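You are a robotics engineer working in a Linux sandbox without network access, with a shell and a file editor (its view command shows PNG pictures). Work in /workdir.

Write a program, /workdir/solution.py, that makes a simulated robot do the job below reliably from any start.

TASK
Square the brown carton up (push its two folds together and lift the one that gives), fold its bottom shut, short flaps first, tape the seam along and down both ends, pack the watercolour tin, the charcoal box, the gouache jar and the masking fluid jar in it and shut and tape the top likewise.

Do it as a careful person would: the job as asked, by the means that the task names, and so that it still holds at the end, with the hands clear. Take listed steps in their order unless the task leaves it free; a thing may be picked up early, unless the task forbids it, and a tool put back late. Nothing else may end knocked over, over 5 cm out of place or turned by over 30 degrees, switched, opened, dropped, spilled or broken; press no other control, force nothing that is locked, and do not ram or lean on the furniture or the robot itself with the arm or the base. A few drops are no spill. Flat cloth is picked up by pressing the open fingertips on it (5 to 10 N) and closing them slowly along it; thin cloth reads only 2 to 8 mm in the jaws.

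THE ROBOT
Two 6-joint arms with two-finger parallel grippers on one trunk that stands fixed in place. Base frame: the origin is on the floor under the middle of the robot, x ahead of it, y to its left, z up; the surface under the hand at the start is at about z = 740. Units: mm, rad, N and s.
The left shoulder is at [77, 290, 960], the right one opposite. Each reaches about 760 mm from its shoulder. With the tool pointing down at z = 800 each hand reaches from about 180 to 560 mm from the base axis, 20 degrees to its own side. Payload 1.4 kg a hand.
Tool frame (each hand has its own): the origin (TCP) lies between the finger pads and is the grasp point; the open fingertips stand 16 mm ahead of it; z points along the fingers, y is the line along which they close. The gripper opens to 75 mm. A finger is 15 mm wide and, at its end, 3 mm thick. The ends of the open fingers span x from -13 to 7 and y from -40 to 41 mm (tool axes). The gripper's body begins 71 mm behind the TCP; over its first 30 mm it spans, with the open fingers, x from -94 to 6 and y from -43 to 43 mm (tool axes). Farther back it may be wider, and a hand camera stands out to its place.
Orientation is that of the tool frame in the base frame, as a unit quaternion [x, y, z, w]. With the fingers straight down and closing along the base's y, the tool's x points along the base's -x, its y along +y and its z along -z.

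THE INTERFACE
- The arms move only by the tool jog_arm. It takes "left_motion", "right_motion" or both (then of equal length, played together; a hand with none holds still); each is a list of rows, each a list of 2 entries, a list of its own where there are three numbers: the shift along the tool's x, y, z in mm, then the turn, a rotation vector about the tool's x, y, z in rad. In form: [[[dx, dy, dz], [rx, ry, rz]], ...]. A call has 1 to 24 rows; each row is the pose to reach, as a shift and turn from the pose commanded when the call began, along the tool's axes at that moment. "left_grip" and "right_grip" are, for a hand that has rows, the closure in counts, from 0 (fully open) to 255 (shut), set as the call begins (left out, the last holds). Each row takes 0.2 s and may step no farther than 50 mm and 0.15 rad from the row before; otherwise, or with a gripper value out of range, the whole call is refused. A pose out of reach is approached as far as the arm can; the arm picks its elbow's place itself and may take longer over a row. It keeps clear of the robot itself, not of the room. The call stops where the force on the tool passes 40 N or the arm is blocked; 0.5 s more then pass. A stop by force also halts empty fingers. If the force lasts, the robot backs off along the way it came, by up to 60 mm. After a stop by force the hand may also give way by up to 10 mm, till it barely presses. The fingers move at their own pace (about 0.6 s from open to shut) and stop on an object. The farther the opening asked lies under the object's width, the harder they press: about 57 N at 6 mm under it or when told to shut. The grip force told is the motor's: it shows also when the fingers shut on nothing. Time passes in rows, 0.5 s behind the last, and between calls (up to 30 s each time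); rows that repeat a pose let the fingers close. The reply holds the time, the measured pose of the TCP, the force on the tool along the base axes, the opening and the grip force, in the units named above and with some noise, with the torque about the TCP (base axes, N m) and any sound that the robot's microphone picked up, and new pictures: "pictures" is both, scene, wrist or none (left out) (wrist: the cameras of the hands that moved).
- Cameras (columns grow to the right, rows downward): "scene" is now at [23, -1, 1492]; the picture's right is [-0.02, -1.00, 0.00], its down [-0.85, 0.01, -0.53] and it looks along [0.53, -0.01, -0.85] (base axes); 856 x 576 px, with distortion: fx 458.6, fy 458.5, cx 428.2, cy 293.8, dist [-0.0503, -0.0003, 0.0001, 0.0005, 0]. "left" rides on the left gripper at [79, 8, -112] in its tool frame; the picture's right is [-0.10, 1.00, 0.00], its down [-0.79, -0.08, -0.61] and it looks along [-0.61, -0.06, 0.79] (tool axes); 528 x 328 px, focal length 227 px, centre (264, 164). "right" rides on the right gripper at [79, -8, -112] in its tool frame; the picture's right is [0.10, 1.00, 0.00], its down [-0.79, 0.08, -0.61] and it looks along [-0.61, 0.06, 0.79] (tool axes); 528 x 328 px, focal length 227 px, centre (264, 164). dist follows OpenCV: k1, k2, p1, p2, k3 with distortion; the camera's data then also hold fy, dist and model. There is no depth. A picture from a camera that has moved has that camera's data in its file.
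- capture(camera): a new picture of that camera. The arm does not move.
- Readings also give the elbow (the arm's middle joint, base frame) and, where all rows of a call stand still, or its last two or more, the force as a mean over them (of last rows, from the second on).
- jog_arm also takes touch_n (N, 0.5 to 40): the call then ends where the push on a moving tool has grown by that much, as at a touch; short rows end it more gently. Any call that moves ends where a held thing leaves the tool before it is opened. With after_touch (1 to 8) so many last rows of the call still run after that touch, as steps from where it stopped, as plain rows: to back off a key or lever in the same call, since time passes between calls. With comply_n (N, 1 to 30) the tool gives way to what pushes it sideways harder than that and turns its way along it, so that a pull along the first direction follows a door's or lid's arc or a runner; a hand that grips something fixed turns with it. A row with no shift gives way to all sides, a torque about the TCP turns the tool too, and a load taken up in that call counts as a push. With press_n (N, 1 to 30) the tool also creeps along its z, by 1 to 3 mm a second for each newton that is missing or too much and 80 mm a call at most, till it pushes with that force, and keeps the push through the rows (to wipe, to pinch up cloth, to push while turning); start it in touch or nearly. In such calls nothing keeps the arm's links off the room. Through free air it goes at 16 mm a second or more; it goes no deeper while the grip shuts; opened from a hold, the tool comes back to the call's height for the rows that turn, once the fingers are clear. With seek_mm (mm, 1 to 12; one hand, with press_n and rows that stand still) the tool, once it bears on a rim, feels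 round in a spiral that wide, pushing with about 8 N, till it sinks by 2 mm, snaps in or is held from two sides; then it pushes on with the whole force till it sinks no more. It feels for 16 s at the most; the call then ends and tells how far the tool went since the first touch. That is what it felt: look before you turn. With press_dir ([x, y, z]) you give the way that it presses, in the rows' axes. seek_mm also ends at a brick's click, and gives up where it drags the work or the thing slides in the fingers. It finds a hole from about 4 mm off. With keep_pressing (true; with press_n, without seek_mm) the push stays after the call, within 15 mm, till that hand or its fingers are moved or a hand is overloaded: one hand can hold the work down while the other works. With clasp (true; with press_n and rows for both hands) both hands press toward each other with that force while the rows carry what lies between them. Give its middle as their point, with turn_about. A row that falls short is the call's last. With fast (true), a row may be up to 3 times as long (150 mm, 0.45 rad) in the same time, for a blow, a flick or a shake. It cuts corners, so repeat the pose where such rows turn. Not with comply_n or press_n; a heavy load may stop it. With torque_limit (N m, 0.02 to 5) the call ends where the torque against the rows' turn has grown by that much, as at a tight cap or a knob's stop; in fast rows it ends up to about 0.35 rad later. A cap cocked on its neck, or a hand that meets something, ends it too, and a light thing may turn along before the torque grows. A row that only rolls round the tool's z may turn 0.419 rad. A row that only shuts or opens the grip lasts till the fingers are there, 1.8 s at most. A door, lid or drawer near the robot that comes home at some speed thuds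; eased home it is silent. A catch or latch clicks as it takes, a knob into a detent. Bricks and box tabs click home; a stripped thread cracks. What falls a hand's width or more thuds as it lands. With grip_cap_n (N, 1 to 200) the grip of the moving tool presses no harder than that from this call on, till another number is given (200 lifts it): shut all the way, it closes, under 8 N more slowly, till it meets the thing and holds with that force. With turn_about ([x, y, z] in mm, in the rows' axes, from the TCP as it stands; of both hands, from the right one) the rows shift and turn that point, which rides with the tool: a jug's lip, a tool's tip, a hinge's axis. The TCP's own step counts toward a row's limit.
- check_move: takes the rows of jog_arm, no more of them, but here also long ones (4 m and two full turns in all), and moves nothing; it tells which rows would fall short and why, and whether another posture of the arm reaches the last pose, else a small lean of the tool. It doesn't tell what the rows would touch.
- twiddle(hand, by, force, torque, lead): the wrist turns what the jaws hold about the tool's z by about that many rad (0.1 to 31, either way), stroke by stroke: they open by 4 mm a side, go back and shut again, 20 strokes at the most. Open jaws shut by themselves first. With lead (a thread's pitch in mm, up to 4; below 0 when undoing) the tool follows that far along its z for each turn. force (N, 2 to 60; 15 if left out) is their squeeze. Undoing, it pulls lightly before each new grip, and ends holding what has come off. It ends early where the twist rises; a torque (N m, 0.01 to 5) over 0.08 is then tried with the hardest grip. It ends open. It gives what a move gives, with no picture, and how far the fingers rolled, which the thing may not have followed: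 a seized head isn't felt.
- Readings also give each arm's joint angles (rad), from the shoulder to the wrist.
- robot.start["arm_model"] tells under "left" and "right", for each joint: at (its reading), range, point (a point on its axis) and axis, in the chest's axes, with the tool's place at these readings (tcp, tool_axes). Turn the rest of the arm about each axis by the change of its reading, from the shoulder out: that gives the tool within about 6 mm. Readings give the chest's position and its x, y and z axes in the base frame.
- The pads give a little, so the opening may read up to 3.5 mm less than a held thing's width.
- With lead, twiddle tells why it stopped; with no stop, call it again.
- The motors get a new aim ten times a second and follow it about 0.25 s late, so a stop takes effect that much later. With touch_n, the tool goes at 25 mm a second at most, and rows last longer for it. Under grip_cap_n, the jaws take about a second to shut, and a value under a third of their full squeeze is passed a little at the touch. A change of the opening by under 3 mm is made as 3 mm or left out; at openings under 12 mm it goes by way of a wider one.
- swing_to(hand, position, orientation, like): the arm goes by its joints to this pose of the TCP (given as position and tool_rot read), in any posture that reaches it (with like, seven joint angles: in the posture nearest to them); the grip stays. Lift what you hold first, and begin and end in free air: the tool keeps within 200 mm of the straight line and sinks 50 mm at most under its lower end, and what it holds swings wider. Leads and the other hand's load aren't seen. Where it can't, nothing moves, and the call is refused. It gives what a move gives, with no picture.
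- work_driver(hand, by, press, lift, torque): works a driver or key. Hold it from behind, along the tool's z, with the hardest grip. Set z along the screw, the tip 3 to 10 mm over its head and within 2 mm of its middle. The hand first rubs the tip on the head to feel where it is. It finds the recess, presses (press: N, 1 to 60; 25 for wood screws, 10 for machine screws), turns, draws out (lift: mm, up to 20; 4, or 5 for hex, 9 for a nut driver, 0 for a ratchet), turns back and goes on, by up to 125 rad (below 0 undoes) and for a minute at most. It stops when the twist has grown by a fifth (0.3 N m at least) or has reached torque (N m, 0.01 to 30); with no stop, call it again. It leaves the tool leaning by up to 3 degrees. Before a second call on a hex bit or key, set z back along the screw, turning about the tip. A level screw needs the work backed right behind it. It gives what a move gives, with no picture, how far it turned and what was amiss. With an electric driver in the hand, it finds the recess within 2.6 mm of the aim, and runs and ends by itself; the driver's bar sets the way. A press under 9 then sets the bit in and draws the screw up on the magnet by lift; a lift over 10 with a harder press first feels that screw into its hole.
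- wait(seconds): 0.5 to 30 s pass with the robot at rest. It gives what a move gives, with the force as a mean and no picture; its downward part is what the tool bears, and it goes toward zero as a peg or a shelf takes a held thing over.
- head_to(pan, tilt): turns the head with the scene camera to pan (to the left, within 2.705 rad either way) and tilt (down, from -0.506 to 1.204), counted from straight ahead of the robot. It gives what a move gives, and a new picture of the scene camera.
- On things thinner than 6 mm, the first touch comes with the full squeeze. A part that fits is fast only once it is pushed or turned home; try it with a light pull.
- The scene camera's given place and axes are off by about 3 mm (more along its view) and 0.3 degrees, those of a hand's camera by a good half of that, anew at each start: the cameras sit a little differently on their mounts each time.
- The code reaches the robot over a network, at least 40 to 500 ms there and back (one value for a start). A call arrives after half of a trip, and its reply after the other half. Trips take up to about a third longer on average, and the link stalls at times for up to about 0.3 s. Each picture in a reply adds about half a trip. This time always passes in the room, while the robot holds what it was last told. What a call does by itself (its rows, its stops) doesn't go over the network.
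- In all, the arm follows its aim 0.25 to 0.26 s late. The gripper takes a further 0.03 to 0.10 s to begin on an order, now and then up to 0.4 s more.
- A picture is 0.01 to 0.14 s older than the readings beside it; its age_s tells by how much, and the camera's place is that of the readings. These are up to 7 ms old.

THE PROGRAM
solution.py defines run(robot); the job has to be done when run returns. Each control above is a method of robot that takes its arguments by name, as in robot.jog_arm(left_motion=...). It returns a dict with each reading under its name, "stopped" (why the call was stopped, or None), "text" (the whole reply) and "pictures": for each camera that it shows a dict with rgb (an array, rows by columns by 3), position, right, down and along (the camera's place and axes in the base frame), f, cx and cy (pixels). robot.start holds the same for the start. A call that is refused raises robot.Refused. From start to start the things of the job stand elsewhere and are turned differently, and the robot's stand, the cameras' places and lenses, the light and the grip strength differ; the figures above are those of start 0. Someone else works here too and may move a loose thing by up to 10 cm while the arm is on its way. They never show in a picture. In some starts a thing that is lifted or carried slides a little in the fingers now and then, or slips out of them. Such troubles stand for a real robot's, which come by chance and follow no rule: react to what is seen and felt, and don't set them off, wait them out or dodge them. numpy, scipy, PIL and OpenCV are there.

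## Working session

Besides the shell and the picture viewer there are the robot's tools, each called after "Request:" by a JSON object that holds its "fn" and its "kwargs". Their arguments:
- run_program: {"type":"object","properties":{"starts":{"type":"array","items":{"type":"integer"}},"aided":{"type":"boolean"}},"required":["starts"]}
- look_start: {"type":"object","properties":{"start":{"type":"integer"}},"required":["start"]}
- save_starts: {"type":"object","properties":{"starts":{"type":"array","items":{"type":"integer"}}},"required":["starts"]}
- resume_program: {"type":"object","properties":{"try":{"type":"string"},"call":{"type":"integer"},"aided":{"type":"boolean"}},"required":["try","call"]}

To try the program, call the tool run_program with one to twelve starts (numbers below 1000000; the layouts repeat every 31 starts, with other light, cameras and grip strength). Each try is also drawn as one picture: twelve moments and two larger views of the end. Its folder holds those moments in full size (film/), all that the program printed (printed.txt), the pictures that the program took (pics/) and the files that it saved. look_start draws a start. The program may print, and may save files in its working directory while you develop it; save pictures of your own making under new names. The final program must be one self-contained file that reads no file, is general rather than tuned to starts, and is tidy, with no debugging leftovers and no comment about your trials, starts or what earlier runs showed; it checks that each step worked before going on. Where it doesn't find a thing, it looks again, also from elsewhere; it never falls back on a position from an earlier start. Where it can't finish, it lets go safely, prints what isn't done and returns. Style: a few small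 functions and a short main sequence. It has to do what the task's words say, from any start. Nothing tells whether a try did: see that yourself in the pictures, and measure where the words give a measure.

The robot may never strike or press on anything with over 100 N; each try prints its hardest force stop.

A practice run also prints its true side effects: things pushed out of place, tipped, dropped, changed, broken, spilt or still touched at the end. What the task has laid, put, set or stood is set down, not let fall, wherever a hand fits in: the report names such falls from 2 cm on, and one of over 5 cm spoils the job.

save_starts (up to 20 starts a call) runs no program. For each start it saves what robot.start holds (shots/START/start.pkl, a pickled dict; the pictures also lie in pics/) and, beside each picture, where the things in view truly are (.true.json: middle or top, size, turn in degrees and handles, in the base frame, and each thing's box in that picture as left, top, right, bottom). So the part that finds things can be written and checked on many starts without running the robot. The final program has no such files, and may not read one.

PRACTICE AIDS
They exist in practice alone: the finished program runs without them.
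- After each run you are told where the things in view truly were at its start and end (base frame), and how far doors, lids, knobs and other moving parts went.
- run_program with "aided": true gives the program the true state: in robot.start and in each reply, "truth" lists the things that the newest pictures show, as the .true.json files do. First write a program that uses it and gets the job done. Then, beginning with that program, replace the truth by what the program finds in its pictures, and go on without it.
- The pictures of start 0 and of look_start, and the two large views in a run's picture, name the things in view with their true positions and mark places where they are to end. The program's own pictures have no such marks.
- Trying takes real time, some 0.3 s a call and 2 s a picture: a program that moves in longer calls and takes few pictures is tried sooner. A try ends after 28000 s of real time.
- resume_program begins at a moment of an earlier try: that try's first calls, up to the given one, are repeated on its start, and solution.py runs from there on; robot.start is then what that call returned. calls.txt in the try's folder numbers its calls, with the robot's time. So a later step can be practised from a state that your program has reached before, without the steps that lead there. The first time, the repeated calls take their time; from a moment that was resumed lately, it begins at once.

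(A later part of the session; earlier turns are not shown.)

```bash
cd /workdir; cat src/a_math.py src/b_arm.py src/c_rig.py
```

```text
import contextlib
import itertools

import cv2
import numpy as np
from scipy.spatial.transform import Rotation

TABLE = 740.0
X, Y, UP = np.eye(3)


class Trouble(Exception):
    """A step did not go as it should."""


# ---------------------------------------------------------------- poses (4 x 4, mm)

def unit(v):
    return np.asarray(v, float) / np.linalg.norm(v)


def shift(x=0.0, y=0.0, z=0.0):
    T = np.eye(4)
    T[:3, 3] = x, y, z
    return T


def spin(axis, angle):
    """Turn about a coordinate axis, in rad; an array of angles gives an array of poses."""
    c, s = np.cos(angle), np.sin(angle)
    i, j = (axis + 1) % 3, (axis + 2) % 3
    T = np.zeros(np.shape(angle) + (4, 4))
    T[..., axis, axis] = T[..., 3, 3] = 1
    T[..., i, i] = T[..., j, j] = c
    T[..., j, i], T[..., i, j] = s, -s
    return T


def Rx(degrees):
    return spin(0, np.radians(degrees))


def Ry(degrees):
    return spin(1, np.radians(degrees))


def Rz(degrees):
    return spin(2, np.radians(degrees))


def sin(degrees):
    return np.sin(np.radians(degrees))


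def cos(degrees):
    return np.cos(np.radians(degrees))


def turn(vector):
    T = np.eye(4)
    T[:3, :3] = Rotation.from_rotvec(vector).as_matrix()
    return T


def turn_of(T):
    return Rotation.from_matrix(T[:3, :3]).as_rotvec()


def pointing(z, x=None, y=None):
    """Orientation with the given z axis, and its x (or y) axis as near as can be to the given one."""
    z = unit(z)
    x = np.cross(y, z) if x is None else np.asarray(x, float)
    x = unit(x - z * (x @ z))
    T = np.eye(4)
    T[:3, :3] = np.column_stack([x, np.cross(z, x), z])
    return T


def heading(azimuth, pitch):
    """Direction with this azimuth, pitched down."""
    return np.array([cos(pitch) * cos(azimuth), cos(pitch) * sin(azimuth), -sin(pitch)])


def lean(ahead, left, x=-X):
    """Orientation that points down, and by these angles ahead and to the left."""
    return pointing([sin(ahead) / cos(ahead), sin(left) / cos(left), -1], x=x)


def fingertip(frame, point, orientation, contact=(0, 0, 16)):
    """The tool's pose that puts a point of the fingers at a point of a frame."""
    return frame @ shift(*point) @ orientation @ shift(*np.negative(contact))


def at(T, points):
    return np.asarray(points, float) @ T[:3, :3].T + T[:3, 3]


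def inv(T):
    return np.linalg.inv(T)


def up(T, height):
    return shift(z=height) @ T


def blend(A, B, s):
    T = A @ turn(s * turn_of(inv(A) @ B))
    T[:3, 3] = A[:3, 3] + s * (B[:3, 3] - A[:3, 3])
    return T


def apart(A, B):
    """Distance (mm) and angle (rad) between two poses."""
    return np.linalg.norm(A[:3, 3] - B[:3, 3]), np.linalg.norm(turn_of(inv(A) @ B))


def near(A, B, distance, angle):
    return max(np.divide(apart(A, B), (distance, angle))) < 1


def spot(x, y, yaw=0.0):
    """A frame on the table."""
    return shift(x, y, TABLE) @ Rz(yaw)


def yaw_of(T):
    return np.degrees(np.arctan2(T[1, 0], T[0, 0]))


def wrap(angle, period=360):
    return (angle + period / 2) % period - period / 2


class Box:
    """A block given by a frame and its extent along that frame's axes."""

    def __init__(self, frame, xs, ys, zs):
        self.frame, self.span = frame, np.sort([xs, ys, zs]).astype(float)

    def corners(self):
        return at(self.frame, list(itertools.product(*self.span)))

    def distance(self, points):
        local = (points - self.frame[:3, 3]) @ self.frame[:3, :3]
        out = np.maximum(self.span[:, 0] - local, local - self.span[:, 1])
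        return np.linalg.norm(np.maximum(out, 0), axis=-1) + np.minimum(out.max(-1), 0)


# ---------------------------------------------------------------- the arms

LIMITS = np.array([[-2.583, 3.019], [-1.535, 2.059], [0.3, 3.054], [-1.535, 1.535], [0.035, 3.106], [-2.059, 2.059]])
STRAIGHT = np.arctan2(60, 245)
STIFFNESS = np.array([80, 80, 80, 10, 10, 10.0])
FRICTION = np.array([5, 20, 14, 11, 9, 10]) * 1e-3
TIP = np.array([0, 0, 14.0])
ASIDE = np.array([-1.05, 0.15, 1.55, 1.2, 1.571, 0.0])


def links(side, q):
    """Frames of the six joints and of the tool. side is +1 for the left arm, -1 for the right."""
    q = np.moveaxis(np.asarray(q, float), -1, 0)
    steps = [shift(60, 300 * side, 960) @ spin(2, -side * q[0]), shift(20) @ spin(1, q[1]),
             shift(z=264) @ spin(1, q[2] - np.pi / 2), shift(245, 0, 60) @ spin(1, q[3]),
             shift(74) @ spin(2, side * (q[4] - np.pi / 2)), spin(0, -side * q[5]), Ry(90) @ shift(44, 0, 166.3)]
    return list(itertools.accumulate(steps, np.matmul))


def joints(side, T):
    """Joint angles for a tool pose. Where the arm is too short, its elbow bends backward by 0.01 rad for each mm."""
    wrist = at(T, [-44, 0, -166.3]) - [60, 300 * side, 960]
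    yaw = np.arctan2(wrist[1], wrist[0])
    M = spin(2, -yaw) @ T @ Ry(-90)
    swing, pitch = np.arcsin(np.clip(M[1, 0], -1, 1)), np.arctan2(-M[2, 0], M[0, 0])
    N = spin(2, -swing) @ spin(1, -pitch) @ M
    r, h = np.hypot(*wrist[:2]) - 20 - 74 * np.cos(pitch), wrist[2] + 74 * np.sin(pitch)
    fore = np.hypot(245, 60)
    c = (r * r + h * h - 264 ** 2 - fore ** 2) / (2 * 264 * fore)
    bend = np.arccos(max(c, -1)) if c < 1 else (264 + fore - np.hypot(r, h)) / 100
    q1 = np.arctan2(r, h) - np.arctan2(fore * np.sin(bend), 264 + fore * np.cos(bend))
    q2 = bend + STRAIGHT
    return np.array([-side * yaw, q1, q2, pitch - q1 - q2 + np.pi / 2, np.pi / 2 + side * swing,
                     -side * np.arctan2(N[2, 1], N[1, 1])])


def torques(side, q, force, point):
    """Joint torques (N m) that go with a force at a point given in the tool's frame."""
    frames = links(side, q)
    axes = [-side * UP, Y, Y, Y, side * UP, -side * X]
    where = at(frames[-1], point)
    return np.array([F[:3, :3] @ a @ np.cross(where - F[:3, 3], force) for F, a in zip(frames, axes)]) / 1000


class Arm:
    """One arm: maps true poses to commands, allowing for its calibration, friction and softness."""

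    def __init__(self, name):
        self.name, self.side = name, 1 if name == "left" else -1
        self.offset, self.base = np.zeros(6), np.eye(4)
        self.camera, self.table_colours = None, []
        self.held, self.grasp, self.barred = None, np.eye(4), []

    def read(self, reply):
        self.q = np.delete(reply[self.name + "_joint angles"], 2)
        self.width, self.squeeze = reply[self.name + "_width"], reply[self.name + "_grip_force"]

    def anchor(self):
        """Take the measured pose as the commanded one, as the robot does after a stop."""
        self.command = links(self.side, self.q)[-1]

    def rest(self):
        """Give up the goal and the push, and go on from where the hand is."""
        self.want, self.goal, self.point = self.q, self.pose, TIP
        self.sense, self.bias, self.push = np.zeros(6), np.zeros(6), np.zeros(3)

    def frames(self, q):
        return [self.base @ F for F in links(self.side, q + self.offset)]

    @property
    def pose(self):
        return self.frames(self.q)[-1]

    def solve(self, T):
        return joints(self.side, inv(self.base) @ T) - self.offset

    def slack(self, T):
        """How far a pose keeps from the joints' limits (rad) and from full stretch (dm); negative if out of reach."""
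        q = self.solve(T)
        bend, above = q[2] + self.offset[2] - STRAIGHT, q - LIMITS[:, 0]
        above[2] = 0.02 + (5.16 * (1 - np.cos(bend / 2)) if bend > 0 else bend)
        return min(above.min(), (LIMITS[:, 1] - q).min())

    def eased(self, T):
        """The pose, turned about the fingertips as little as it takes to bring it within reach."""
        axes = [unit(axis) for axis in itertools.product((-1, 0, 1), repeat=3) if any(axis)]
        for _ in range(8):
            if self.slack(T) > 0.03:
                break
            T = max((T @ shift(*TIP) @ turn(0.05 * axis) @ shift(*-TIP) for axis in axes), key=self.slack)
        return T

    def aim(self, T):
        """The pose to command next so that the tool gets to T, pushing as told."""
        if self.slack(T) < -0.06:
            raise Trouble(f"the {self.name} hand can't reach {T[:3, 3].round()}")
        q = self.solve(T)
        self.sense = np.clip(self.sense + (q - self.want) / 0.003, -1, 1)
        self.bias = self.bias * np.exp(-np.abs(q - self.want) / 0.15)
        self.want, self.goal = q, T
        torque = torques(self.side, q, self.push, self.point)
        if self.held:
            torque += torques(self.side, q, self.held.weight * UP, at(inv(self.grasp), self.held.middle))
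        q = q + self.bias + FRICTION * self.sense + torque / STIFFNESS
        q = np.clip(q, LIMITS[:, 0] + 0.004, LIMITS[:, 1] - 0.004)
        return links(self.side, q)[-1]

    def correct(self):
        error = self.want - self.q
        large = np.abs(error) > np.array([2, 2, 2, 4, 4, 6]) * 1e-3
        self.sense = np.where(large, np.sign(error), self.sense)
        self.bias = self.bias + error * large

    def balls(self, q):
        """Centres and radii of balls that cover the arm, the hand and its load."""
        w, s = self.width / 2, self.side
        finger = [(-3, w + 3, 8, 10), (-9, w + 6, -12, 16), (-18, w + 9, -36, 24), (-18, w + 6, -64, 26),
                  (-64, w + 6, -68, 28), (-72, 22, -80, 24)]
        hand = finger + [(x, -y, z, r) for x, y, z, r in finger]
        hand += [(*at(inv(self.grasp), ball[:3]), ball[3]) for ball in (self.held.bulk if self.held else [])]
        hand += [(-44, 0, -115, 35), (-44, 0, -165, 35), (10, 0, -108, 16), (45, 0, -114, 16), (90, 8 * s, -120, 23)]
        parts = {1: [(0, 0, z, 45) for z in (0, 70, 140, 200, 264)],
                 2: [(x, 0, 60, 42) for x in (30, 90, 145, 195, 245)],
                 3: [(74, 0, 66, 42), (20, 0, 50, 36)], 6: hand}
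        frames = self.frames(q)
        centres = [np.array(b)[:, :3] @ np.swapaxes(frames[i][..., :3, :3], -1, -2) + frames[i][..., None, :3, 3]
                   for i, b in parts.items()]
        return np.concatenate(centres, -2), np.concatenate([np.array(b)[:, 3] for b in parts.values()])

    def clearance(self, q, boxes, other=None, other_q=None):
        """Least distance from the boxes and from the other arm, for each of the postures."""
        centres, radii = self.balls(q)
        gaps = [(box.distance(centres[..., 3:, :]) - radii[3:]).min(-1) for box in boxes]
        if other:
            theirs, sizes = other.balls(other.q if other_q is None else other_q)
            between = np.linalg.norm(centres[..., :, None, :] - theirs[..., None, :, :], axis=-1)
            gaps.append((between - radii[:, None] - sizes).min((-1, -2)))
        return np.min(gaps, 0)


def line(postures, step=0.05):
    """Closely spaced postures along straight lines through the given ones."""
    legs = [np.linspace(a, b, 2 + int(np.abs((b - a) * [1.5, 1.5, 1.5, 1, 1, 0.6]).max() / step))[1:]
            for a, b in zip(postures, postures[1:])]
    return np.vstack([postures[0], *legs])


def plan(arm, goal, boxes, other, margin=22):
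    """A way in joint space that keeps clear of the boxes and the other arm."""
    start = arm.want
    ends = arm.clearance(np.array([start, goal]), boxes, other)

    def free(way):
        q = line(way)
        need = np.minimum(margin, np.minimum(ends[0] - 2 + 25 * np.linalg.norm(q - start, axis=1),
                                             ends[1] - 2 + 25 * np.linalg.norm(q - goal, axis=1)))
        return all((arm.clearance(q[k], boxes, other) >= need[k]).all() for k in (np.s_[2::5], np.s_[:]))

    def retreats(q):
        T = arm.frames(q)[-1]
        poses = [up(T @ shift(z=-back), rise) for back, rise in ((0, 30), (0, 60), (60, 0), (40, 80), (0, 140))]
        return [[]] + [[arm.solve(P)] for P in poses if arm.slack(P) > 0]

    def cost(way):
        highest = max(arm.frames(q)[-1][2, 3] for q in way) if arm.held else 0
        return np.linalg.norm(np.diff(way, axis=0), axis=1).sum() + highest / 60

    random = np.random.default_rng(0)
    middles = [[]] + [[np.clip(start + (goal - start) * random.random() + random.normal(0, spread, 6),
                               LIMITS[:, 0] + 0.1, LIMITS[:, 1] - 0.1)] for spread in np.linspace(0.1, 0.7, 60)]
    ways = [[start, *a, *m, *b, goal] for a in retreats(start) if free([start, *a, *a[:1], start])
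            for b in retreats(goal) if free([goal, *b, *b[:1], goal]) for m in middles]
    for way in sorted(ways, key=cost):
        if free(way):
            return line(way)
    raise Trouble(f"no free way for the {arm.name} hand")


# ---------------------------------------------------------------- moving

def spaced(ways, step, angle):
    """Fill in poses so that no hand's step is longer than given, and shorter where the arm is nearly stretched;
    all ways end up equally long."""
    def steps(arm, A, B):
        return max(*np.divide(apart(A, B), (step, angle)), abs(arm.solve(A)[2] - arm.solve(B)[2]) * 150 / step)

    count = max(map(len, ways.values()))
    ways = {arm: way + way[-1:] * (count - len(way)) for arm, way in ways.items()}
    rows = {arm: [] for arm in ways}
    for i in range(count - 1):
        parts = max(1, int(np.ceil(max(steps(arm, *way[i:i + 2]) for arm, way in ways.items()) - 1e-6)))
        for arm, way in ways.items():
            rows[arm] += [blend(way[i], way[i + 1], (j + 1) / parts) for j in range(parts)]
    return rows


class Rig:
    """The robot with its two arms, and what is known of the room."""

    def __init__(self, robot):
        self.robot, self.heard = robot, []
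        self.left, self.right = self.arms = Arm("left"), Arm("right")
        self.fixed = [Box(np.eye(4), (-100, 1500), (-1500, 1500), (0, TABLE)),
                      Box(np.eye(4), (-200, 160), (-215, 215), (0, 885)),
                      Box(np.eye(4), (-100, -10), (-70, 70), (0, 1600)),
                      *(Box(np.eye(4), (0, 115), (235 * side, 365 * side), (0, 1000)) for side in (1, -1))]
        self.things, self.head, self.table_colours = the_things(), np.eye(4), []
        self.front = self.left_edge = self.back = self.work = None
        self.known, self.homes = set(), {}
        for arm in self.arms:
            arm.read(robot.start)
            arm.anchor()
            arm.rest()
            arm.camera = inv(arm.pose) @ camera_of(robot.start["pictures"][arm.name])

    @property
    def carton(self):
        return self.things["carton"]

    @property
    def gun(self):
        return self.things["tape gun"]

    def both(self, value):
        """A value for each arm, given as a function of its side."""
        return {arm: value(arm.side) for arm in self.arms}

    def other(self, arm):
        return self.right if arm is self.left else self.left

    def boxes(self, but=()):
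        return self.fixed + [box for name in sorted(self.known - set(but)) for box in self.things[name].boxes()]

    def call(self, control, **arguments):
        try:
            reply = getattr(self.robot, control)(**arguments)
        except self.robot.Refused as refusal:
            raise Trouble(f"a call was refused: {refusal}") from None
        self.heard += [sound.strip() for sound in (reply.get("heard") or "").split(",") if sound]
        if "left_width" in reply:
            for arm in self.arms:
                arm.read(reply)
        return reply

    def look(self, arm=None):
        """A view from a hand's camera, or from the head's."""
        name = arm.name if arm else "scene"
        picture = self.call("capture", camera=name)["pictures"][name]
        camera = arm.pose @ arm.camera if arm else camera_of(picture) @ self.head
        table = patch(range(380, 600, 10), range(-650, 130, 10), TABLE)
        bare = np.min([box.distance(table) for box in self.boxes()[1:]], 0) > 25
        return View(picture, camera, self.arms, table[bare], (arm or self).table_colours)

    def send(self, commands, grips=None, cap=200):
        options = {}
        rows = spaced({arm: [arm.command] + way for arm, way in commands.items()}, 49, 0.148)
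        for arm, width in (grips or {}).items():
            options.update({arm.name + "_grip": round(255 * (1 - width / 75)), "grip_cap_n": cap})
        for first in range(0, max(map(len, rows.values())), 24):
            for arm, way in rows.items():
                steps = [inv(arm.command) @ T for T in way[first:first + 24]]
                options[arm.name + "_motion"] = [[T[:3, 3].tolist(), turn_of(T).tolist()] for T in steps]
                arm.command = way[first:first + 24][-1]
            reply = self.call("jog_arm", **options)
            why = reply["stopped"] or next((key for key in reply if "out of reach" in key or "short" in key), None)
            if why:
                for arm in rows:
                    arm.anchor()
                if "blocked" in why and all(near(arm.pose, arm.goal, 16, 0.1) for arm in rows):
                    return
                for arm in rows:
                    arm.barred += [arm.goal] * ("left the tool" not in why)
                raise Trouble(f"a move ended early: {why}")

    def move(self, ways, push=None, step=25, angle=0.09, hold=1, settle=0, **options):
        """Straight lines through the poses (one, or a list) of each arm, while its push goes over to the given one."""
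        ways = spaced({arm: [arm.goal] + (way if isinstance(way, list) else [way]) for arm, way in ways.items()},
                      step, angle)
        changes = {arm: (push or {}).get(arm, arm.push) - arm.push for arm in ways}
        count = max(max(len(ways[arm]), int(np.linalg.norm(changes[arm]) / 4)) for arm in ways)
        commands = {arm: [] for arm in ways}
        for arm, way in ways.items():
            for T in way + way[-1:] * (count - len(way)):
                arm.push = arm.push + changes[arm] / count
                commands[arm].append(arm.aim(T))
        self.send({arm: way + way[-1:] * hold for arm, way in commands.items()}, **options)
        for _ in range(settle):
            for arm in ways:
                arm.correct()
            self.send({arm: [arm.aim(arm.goal)] * 2 for arm in ways})

    def relax(self, ways, **options):
        """Move on, and stop pushing."""
        self.move(ways, dict.fromkeys(ways, np.zeros(3)), **options)

    def grip(self, widths, cap=200):
        """Open or shut the fingers; they press no harder than the cap (N)."""
        self.move({arm: arm.goal for arm in widths}, hold=3 if cap == 200 else 6, grips=widths, cap=cap)

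    def travel(self, goals, grips=None, **options):
        """Go through free air to a pose or a posture for each arm, round whatever is in the way."""
        postures = {}
        for arm, goal in goals.items():
            if goal.ndim == 2 and arm.slack(goal) < -0.06:
                raise Trouble(f"the {arm.name} hand can't reach {goal[:3, 3].round()}")
            postures[arm] = arm.solve(goal) if goal.ndim == 2 else goal
            arm.push, arm.width = np.zeros(3), max(arm.width, (grips or {}).get(arm, 0))
        if len(goals) == 2:
            ways = {arm: plan(arm, q, self.boxes(), None) for arm, q in postures.items()}
            count = max(map(len, ways.values()))
            ways = {arm: way[np.linspace(0, len(way) - 1, count).round().astype(int)] for arm, way in ways.items()}
            gaps = self.left.clearance(ways[self.left], [], self.right, ways[self.right])
            if gaps.min() >= min(22, gaps[0] - 2, gaps[-1] - 2):
                return self.follow(ways, grips=grips, **options)
        for arm in sorted(goals, key=lambda a: -a.clearance(postures[a], [], self.other(a))):
            grip = {arm: grips[arm]} if arm in (grips or {}) else None
            self.follow({arm: plan(arm, postures[arm], self.boxes(), self.other(arm))}, grips=grip, **options)

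    def stand_aside(self):
        if any(np.abs(arm.want - ASIDE).max() > 0.05 for arm in self.arms):
            self.travel({arm: ASIDE for arm in self.arms})

    def confirm(self, arm):
        """Tell the robot outright which pose is commanded, since rows only count from there."""
        self.call("swing_to", hand=arm.name, position=arm.command[:3, 3].tolist(),
                  orientation=Rotation.from_matrix(arm.command[:3, :3]).as_quat().tolist(),
                  like=np.insert(arm.q, 2, 0).tolist())

    def follow(self, ways, **options):
        """Go through closely spaced postures; with a thing in the hand, at half the pace."""
        poses = {arm: arm.frames(way)[-1] for arm, way in ways.items()}
        pace = np.array([46, 0.14]) / (1 + any(arm.held for arm in ways))
        count, kept = max(map(len, ways.values())), [0]
        for i in range(1, count - 1):
            if not all(near(way[kept[-1]], way[i + 1], *0.95 * pace) for way in poses.values()):
                kept.append(i)
        self.move({arm: list(way[kept[1:] + [-1]]) for arm, way in poses.items()}, None, *pace, **options)
```

```bash
cd /workdir; cat src/d_view.py src/e_things.py
```

```text
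# ---------------------------------------------------------------- seeing

def camera_of(picture):
    T = shift(*picture["position"])
    T[:3, :3] = np.column_stack([picture["right"], picture["down"], picture["along"]])
    return T


class View:
    """A picture, with its camera's pose and its colours as seen against the table's."""

    def __init__(self, picture, camera, arms, bare, table_colours):
        self.lens = {key: picture[key] for key in ("f", "fy", "cx", "cy", "dist") if picture.get(key) is not None}
        self.camera = camera
        red, green, blue = np.moveaxis(np.log(cv2.GaussianBlur(np.float32(picture["rgb"]), (0, 0), 0.6) + 6), -1, 0)
        warm, greenish = red - blue, green - (red + blue) / 2
        self.hidden = np.zeros(warm.shape, np.uint8)
        for arm in arms:
            self.hide(*arm.balls(arm.q))
        if len(table_colours) < 6:
            pixels = self.project(bare)
            table_colours.append(self.sample(np.dstack([warm, greenish]), pixels)[self.visible(pixels)])
        table = np.vstack([*table_colours, [0, 0]])
        tint = np.median(table[table[:, 0] <= np.percentile(table[:, 0], 35)], 0).astype(np.float32)
        warm, greenish, light = warm - tint[0], greenish - tint[1], (red + green + blue) / 3
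        light = light - np.median(light)
        self.colours = {"card": np.clip((warm - 0.16) / 0.4, 0, 1) * (greenish > -0.12),
                        "warm": warm,
                        "not blue": np.clip(warm, -0.6, 0.1) / 0.8 + light / 2,
                        "blue": np.clip((-warm - 0.2) / 0.3, 0, 1),
                        "black": np.clip((-light - 0.4) / 0.5, 0, 1) * (np.abs(warm - 0.05) < 0.3),
                        "light": light / 0.9,
                        "paper": light / 0.6 + np.clip(warm, 0, 0.25) / 0.4,
                        "yellow": np.clip((greenish - 0.12) / 0.25, 0, 1),
                        "pink": np.clip((-greenish - 0.04) / 0.12, 0, 1) * (warm < 0.95),
                        "red": np.clip((-greenish - 0.05) / 0.3, 0, 1)}

    def project(self, points, camera=None):
        local = at(inv(self.camera if camera is None else camera), points)
        depth = np.maximum(local[..., 2], 10)
        x, y = np.clip(local[..., 0] / depth, -20, 20), np.clip(local[..., 1] / depth, -20, 20)
        k1, k2, p1, p2, k3 = self.lens.get("dist", np.zeros(5))
        r = np.minimum(x * x + y * y, 2.5)
        gain = 1 + r * (k1 + r * (k2 + r * k3))
        x, y = x * gain + 2 * p1 * x * y + p2 * (r + 2 * x * x), y * gain + p1 * (r + 2 * y * y) + 2 * p2 * x * y
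        f = self.lens["f"]
        return np.stack([self.lens["cx"] + f * x, self.lens["cy"] + self.lens.get("fy", f) * y], -1) - 0.5

    def hide(self, centres, radii):
        around = np.array([(cos(a), sin(a), 0) for a in range(0, 360, 30)])
        for centre, radius in zip(centres, radii):
            sight = centre - self.camera[:3, 3]
            if sight @ self.camera[:3, 2] > radius + 5:
                rim = centre + 1.1 * radius * at(pointing(sight, x=self.camera[:3, 0]), around)
                cv2.fillConvexPoly(self.hidden, cv2.convexHull(np.int32(self.project(rim))), 1)

    @staticmethod
    def sample(image, pixels):
        grid = np.float32(pixels).reshape(len(pixels), -1, 2)
        values = cv2.remap(image, grid, None, cv2.INTER_LINEAR, borderMode=cv2.BORDER_REPLICATE)
        return values.reshape(pixels.shape[:-1] + image.shape[2:])

    def visible(self, pixels):
        inside = ((pixels > 2) & (pixels < np.array(self.hidden.shape[::-1]) - 3)).all(-1)
        return inside & (self.sample(self.hidden, pixels) == 0)

    def plan_view(self, colour, xs, ys, height):
        """The colour as it lies on a level plane (rows along x), and where that is in sight."""
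        points = np.stack(np.broadcast_arrays(xs[:, None], ys[None], height), -1)
        pixels = self.project(points)
        return self.sample(self.colours[colour], pixels), self.visible(pixels)


def outline(view, camera, parts):
    """Places on the silhouette of convex parts: two corners' numbers, a share between them, the outward normal."""
    first, hulls, places = 0, [], []
    for part in parts:
        pixels = np.float32(view.project(part, camera))
        order = cv2.convexHull(pixels, returnPoints=False)[:, 0]
        along = np.roll(pixels[order], -1, 0) - pixels[order]
        lengths = np.linalg.norm(along, axis=1) + 1e-6
        normals = along[:, ::-1] * [1, -1] / lengths[:, None]
        hulls.append((normals, (normals * pixels[order]).sum(1)))
        for i, j, length, normal in zip(order, np.roll(order, -1), lengths, normals):
            count = int(min(length / 5 + (0.6 if len(part) > 8 else 0), 30))
            places += [(first + i, first + j, (k + 0.5) / count, *normal) for k in range(count)]
        first += len(part)
    places = np.array(places).reshape(-1, 5)
    outside = view.project(points_at(parts, places), camera) + 1.5 * places[:, 3:]
    covered = np.any([(outside @ normals.T < offsets).all(1) for normals, offsets in hulls], 0)
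    return places[~covered]


def points_at(parts, places):
    corners, share = np.vstack(parts), places[:, 2:3]
    return corners[places[:, 0].astype(int)] * (1 - share) + corners[places[:, 1].astype(int)] * share


def edges(view, camera, parts, colour, reach):
    """Seek the colour's edge near the silhouette. Gives the places in sight, the edge's pixels and where it shows."""
    places = outline(view, camera, parts)
    pixels = view.project(points_at(parts, places), camera)
    if len(places):
        seen = view.visible(pixels)
        places, pixels = places[seen], pixels[seen]
    if not len(places):
        return places, pixels, np.zeros(0, bool)
    offsets = np.arange(-reach - 2.5, reach + 2.6, 0.5)
    profile = view.sample(view.colours[colour], pixels[:, None] + offsets[:, None] * places[:, None, 3:])
    step = sum(profile[:, 5 - k:-5 - k] - profile[:, 5 + k:profile.shape[1] - 5 + k] for k in (2, 3, 4)) / 3
    offsets = offsets[5:-5]
    best = (np.minimum(step, 1.5) - 0.3 * np.abs(offsets) / reach).argmax(1)
    weights = np.maximum(step, 0) ** 3 * (np.abs(offsets - offsets[best, None]) <= 2) + 1e-9
    found = pixels + ((weights * offsets).sum(1) / weights.sum(1))[:, None] * places[:, 3:]
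    return places, found, (step[np.arange(len(best)), best] > 0.4) & view.visible(found)


def fit(scene, guess, spread, reaches, start=None):
    """Adjust numbers till silhouettes lie on their edges. scene(numbers) lists (view, camera, parts, colour).

    Gives the numbers and, for each entry of the scene, how many places match and how many are in sight."""
    guess, spread = np.array(guess, float), np.array(spread, float)
    numbers, free = np.array(guess if start is None else start), np.flatnonzero(spread)
    for reach in reaches:
        matches = [edges(*entry, reach) for entry in scene(numbers)]

        def misses(values):
            return [((view.project(points_at(parts, places[good]), camera) - found[good]) * places[good, 3:]).sum(1)
                    for (view, camera, parts, _), (places, found, good) in zip(scene(values), matches)]

        miss = np.concatenate(misses(numbers))
        slopes = np.array([np.concatenate(misses(numbers + 0.01 * spread[i] * (np.arange(len(guess)) == i))) - miss
                           for i in free]).T / 0.01
        change = np.zeros(len(free))
        for scale in np.geomspace(reach, max(0.7, reach / 8), 6):
            weighted = slopes.T * 0.25 / (1 + ((miss + slopes @ change) / scale) ** 2)
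            change = np.linalg.solve(weighted @ slopes + np.eye(len(free)),
                                     -weighted @ miss - (numbers - guess)[free] / spread[free])
        numbers[free] += change * spread[free]
    return numbers, [((np.abs(m) < 2).sum(), len(match[0])) for m, match in zip(misses(numbers), matches)]


def table_edges(view):
    """The x of the table's front edge and the y of its left edge."""
    def steps(xs, ys, axis):
        maps = [cv2.blur(view.plan_view(colour, xs, ys, TABLE)[0], (1, 3) if axis else (3, 1)) for colour in ("light", "warm")]
        light, warm = (np.abs(m[3:] - m[:-3]) for m in np.moveaxis(maps, axis + 1, 1))
        return light + 1.5 * warm

    xs, ys = np.arange(440, 130, -2.0), np.arange(60, 480, 2.0)
    lines = np.minimum(steps(xs, np.arange(-640, 90, 5.0), 0), 0.2).mean(1)
    lines -= np.median(lines[:20])
    first = np.argmax(lines > 0.72 * lines.max())
    front = xs[first + 2 + lines[first:first + 4].argmax()]
    return front, ys[2 + np.percentile(steps(np.arange(front + 20, front + 560, 5.0), ys, 1), 35, axis=1).argmax()]


def clutter_edge(view, front, start):
    """The y, to the right of a start, at which the wooden things on the table begin."""
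    ys = np.arange(start, start - 200, -4.0)
    wood = view.plan_view("card", np.arange(front + 60, front + 380, 4.0), ys, TABLE)[0] > 0.5
    return ys[np.argmax(np.r_[wood.mean(0)[:-1] > 0.12, True])]


def search(view, thing, yaws, low, high, taken=()):
    """Slide and turn the thing's silhouette between two corners on the table, but not into the boxes that are taken.
    Gives the best x, y and yaw."""
    eye, cell = view.camera[:3, 3], thing.blur / 2
    state = thing.state.copy()
    level = np.vstack(thing.parts(state))[:, 2].mean()
    stencils = []
    for state[2] in yaws:
        stencils.append([((eye + (p - eye) * ((level - eye[2]) / (p[:, 2:] - eye[2])))[:, :2] - state[:2]) / cell
                         for p in thing.parts(state)])
    half = int(min(max(np.abs(np.vstack(s)).max() for s in stencils), 200)) + 6
    xs, ys = (np.arange(a - half * cell, b + (half + 1) * cell, cell) for a, b in zip(low, high))
    image, seen = view.plan_view(thing.colour, xs, ys, level)
    filled = cv2.GaussianBlur(image * seen, (0, 0), 4) / (cv2.GaussianBlur(np.float32(seen), (0, 0), 4) + 1e-3)
    image = np.where(seen, image, filled)
    places = np.stack(np.broadcast_arrays(xs[half:-half, None], ys[None, half:-half], TABLE + 10), -1)
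    barred, best = sum(box.distance(places) < 0 for box in taken), []
    for yaw, polygons in zip(yaws, stencils):
        mask = np.zeros((2 * half + 1,) * 2, np.float32)
        for polygon in polygons:
            cv2.fillConvexPoly(mask, cv2.convexHull(np.int32((polygon[:, ::-1] + half) * 16)), 1, shift=4)
        mask -= cv2.GaussianBlur(mask, (0, 0), 2)
        score = cv2.matchTemplate(image, mask / np.abs(mask).sum(), cv2.TM_CCORR) - barred
        i, j = np.unravel_index(score.argmax(), score.shape)
        best.append((score[i, j], xs[i + half], ys[j + half], yaw))
    return max(best)[1:]


# ---------------------------------------------------------------- the things on the table

def ring(x, y, z, radius):
    return np.array([(x + radius * cos(a), y + radius * sin(a), z) for a in range(0, 360, 20)])


def patch(xs, ys, z):
    return np.array([(x, y, z) for x in xs for y in ys], float)


class Thing:
    """Something on the table: its state begins with x, y and yaw; its marks are convex parts of one colour."""

    def __init__(self, name, colour, marks, blocks, period, blur):
        self.name, self.colour, self.marks, self.blocks = name, colour, marks, blocks
        self.period, self.blur = period, blur
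        self.state, self.level = np.array([450.0, -100, 0]), 0

    @property
    def spread(self):
        return 20, 20, 10 * bool(self.period)

    @property
    def frame(self):
        return up(spot(*self.state[:3]), self.level)

    def expect(self, frame):
        self.state = np.r_[frame[:2, 3], yaw_of(frame), self.state[3:]]

    def parts(self, state):
        return [at(up(spot(*state[:3]), self.level), mark) for mark in self.marks]

    def boxes(self):
        return [Box(self.frame, *block) for block in self.blocks]


def block(length, width, height):
    return (-length / 2, length / 2), (-width / 2, width / 2), (0, height)


class Item(Thing):
    """A thing to pack; its length lies along its x. Each of its stances, the proper one first, gives its size, the
    colour and the shape that it is known by, and its period, which an upright jar has none of."""

    def __init__(self, name, *stances):
        super().__init__(name, None, [], [], 0, 4)
        self.stances, self.weight, self.cap = stances, 0.8, 22
        self.lie(0)

    def lie(self, stance):
        (length, width, height), self.colour, mark, self.period = self.stances[stance]
        self.length, self.width, self.height, self.middle = length, width, height, (0, 0, height / 2)
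        self.marks, self.blocks = [mark], [block(length, width, height)]
        self.rim = patch(np.linspace(-length / 2, length / 2, 5), (-width / 2, width / 2), 5)
        self.bulk = [(x * (length - width) / 2, 0, height / 2, 0.6 * width) for x in (-1, 0, 1)]

    def ways_to_hold(self):
        """Where fingers may take it: the way they come from, the place along it, and a twist and a tilt."""
        if self.period:
            places, most = (0,) + (-20, 20, -38, 38) * (self.length > 90), 28 if self.width < 40 else 21
            return [(Rz(azimuth) @ shift(along), abs(along) / 40, twist, tilt) for azimuth in (0, 180)
                    for along in places for twist in (0, -14, 14, -most, most) for tilt in (0, -12, 12)]
        return [(Rz(azimuth), 0, 0, tilt) for azimuth in range(0, 360, 15) for tilt in (0, -12, 12)]


def flat_item(name, size, colour, label, label_colour):
    """A flat box with a label on top. It may also lie on its face or stand on its edge."""
    length, width, height = size
    return Item(name, (size, label_colour, patch(*block(*label, 0)[:2], height), 180),
                *((size, colour, Box(np.eye(4), *block(*size)).corners(), 180) for size in (size, (length, height, width))))


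def jar(name, width, colour):
    """A jar with a coloured lid. It may also lie on its side."""
    lid = np.vstack([ring(0, 0, z, 21.3) for z in (28.5, 42)])
    return Item(name, ((width, width, 42), colour, lid, 0),
                ((42, width, width), colour, at(shift(-21, 0, width / 2) @ Ry(90), lid), 360))


class Gun(Thing):
    """The tape gun. It lies on its side, with the handle toward its -x."""

    ROLLER = np.array([141.5, -50.5, 29])

    def __init__(self):
        handle = Box(np.eye(4), (-151, -24), (-27, -8.5), (11.5, 42.5))
        blocks = ((-20, 92), (-46, 64), (0, 58)), ((-153, -20), (-29, -6), (0, 46)), ((60, 155), (-64, -15), (0, 58))
        super().__init__("tape gun", "red", [ring(36.3, 9.3, 52.5, 36), handle.corners()], blocks, 360, 8)
        self.width, self.height, self.weight, self.middle, self.cap = 22.5, 39, 3.2, (20, 0, 29), 200
        self.bulk = [(36 + x, 9 + y, 29, 36) for x in (-20, 20) for y in (-20, 20)]
        self.bulk += [(125, -42, 29, 34), (-60, -17, 27, 20), (-135, -17, 27, 20)]

    def ways_to_hold(self):
        return [(shift(along, -17.5) @ Rz(azimuth), abs(along + 72) / 60, 0, tilt)
                for along in (-72, -52) for azimuth in (0, 180) for tilt in (0, -12, 12, -22, 22)]


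class Carton(Thing):
    """State: x, y, yaw and its shape. That is the angle between its walls; how far the flaps at its near or upper end
    are folded in (the short ones at +y and -y, the long one at +x or on top, the other long one); and the quarter
    turns that it has been tipped: 0 it lies, 1 its bottom is up, 2 it lies taped, 3 it stands on its bottom."""

    LENGTH, WIDTH, FLAP, BOARD = 200, 140, 70, 3.6

    def __init__(self):
        super().__init__("carton", "card", [], [], 180, 10)
        self.state = np.array([450.0, -200, 0, 2, 0, 0, 0, 0, 0])

    def middle(self, state):
        """The height of the walls' middle."""
        return {1: 121, 3: 53}.get(state[8], self.WIDTH / 2 * sin(state[3]) + self.BOARD)

    @property
    def top(self):
        """A frame in the middle of the standing carton's upper end, as high as that is when shut."""
        return up(self.frame, self.middle(self.state) + 53)

    def panels(self, state):
        """Walls and flaps. Lying, the tube's axis is the carton's x; standing, its z."""
        side = self.WIDTH * np.array([-cos(state[3]), sin(state[3])])
        b = -(side + [self.LENGTH, 0]) / 2
        a, c, d = b + [self.LENGTH, 0], b + side, -b
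        walls = (a, d, 47, state[4]), (c, b, 47, state[5]), (d, c, 51, state[6]), (b, a, 51, state[7])
        half, panels = self.BOARD / 2, []
        for start, end, hinge, fold in walls:
            length = np.linalg.norm(end - start)
            wall = shift(0, *start) @ Rx(np.degrees(np.arctan2(*(end - start)[::-1]))) @ shift(z=-half)
            flap = (0, self.FLAP), (2, length - 2), (-half, half)
            panels += [(wall, (-hinge, hinge), (0, length), (-half, half)),
                       (wall @ shift(-hinge) @ Ry(180 + fold), *flap),
                       (wall @ shift(hinge) @ Ry(-90 * (state[8] > 1)), *flap)]
        frame = spot(*state[:3]) @ shift(z=self.middle(state)) @ Ry(state[8] % 2 * 90)
        return [Box(frame @ T, *extent) for T, *extent in panels]

    def parts(self, state):
        return [panel.corners() for panel in self.panels(state)]

    def boxes(self):
        return self.panels(self.state)


def the_things():
    things = (Carton(), Gun(), flat_item("watercolour tin", (115, 50, 22), "blue", (105, 39.5), "not blue"),
              flat_item("charcoal box", (110, 36, 26), "black", (100, 28.5), "light"),
              jar("gouache jar", 45, "yellow"), jar("masking fluid jar", 41, "pink"))
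    return {thing.name: thing for thing in things}


ITEMS = "watercolour tin", "charcoal box", "gouache jar", "masking fluid jar"
FLAT_ITEMS = ITEMS[:2]
```

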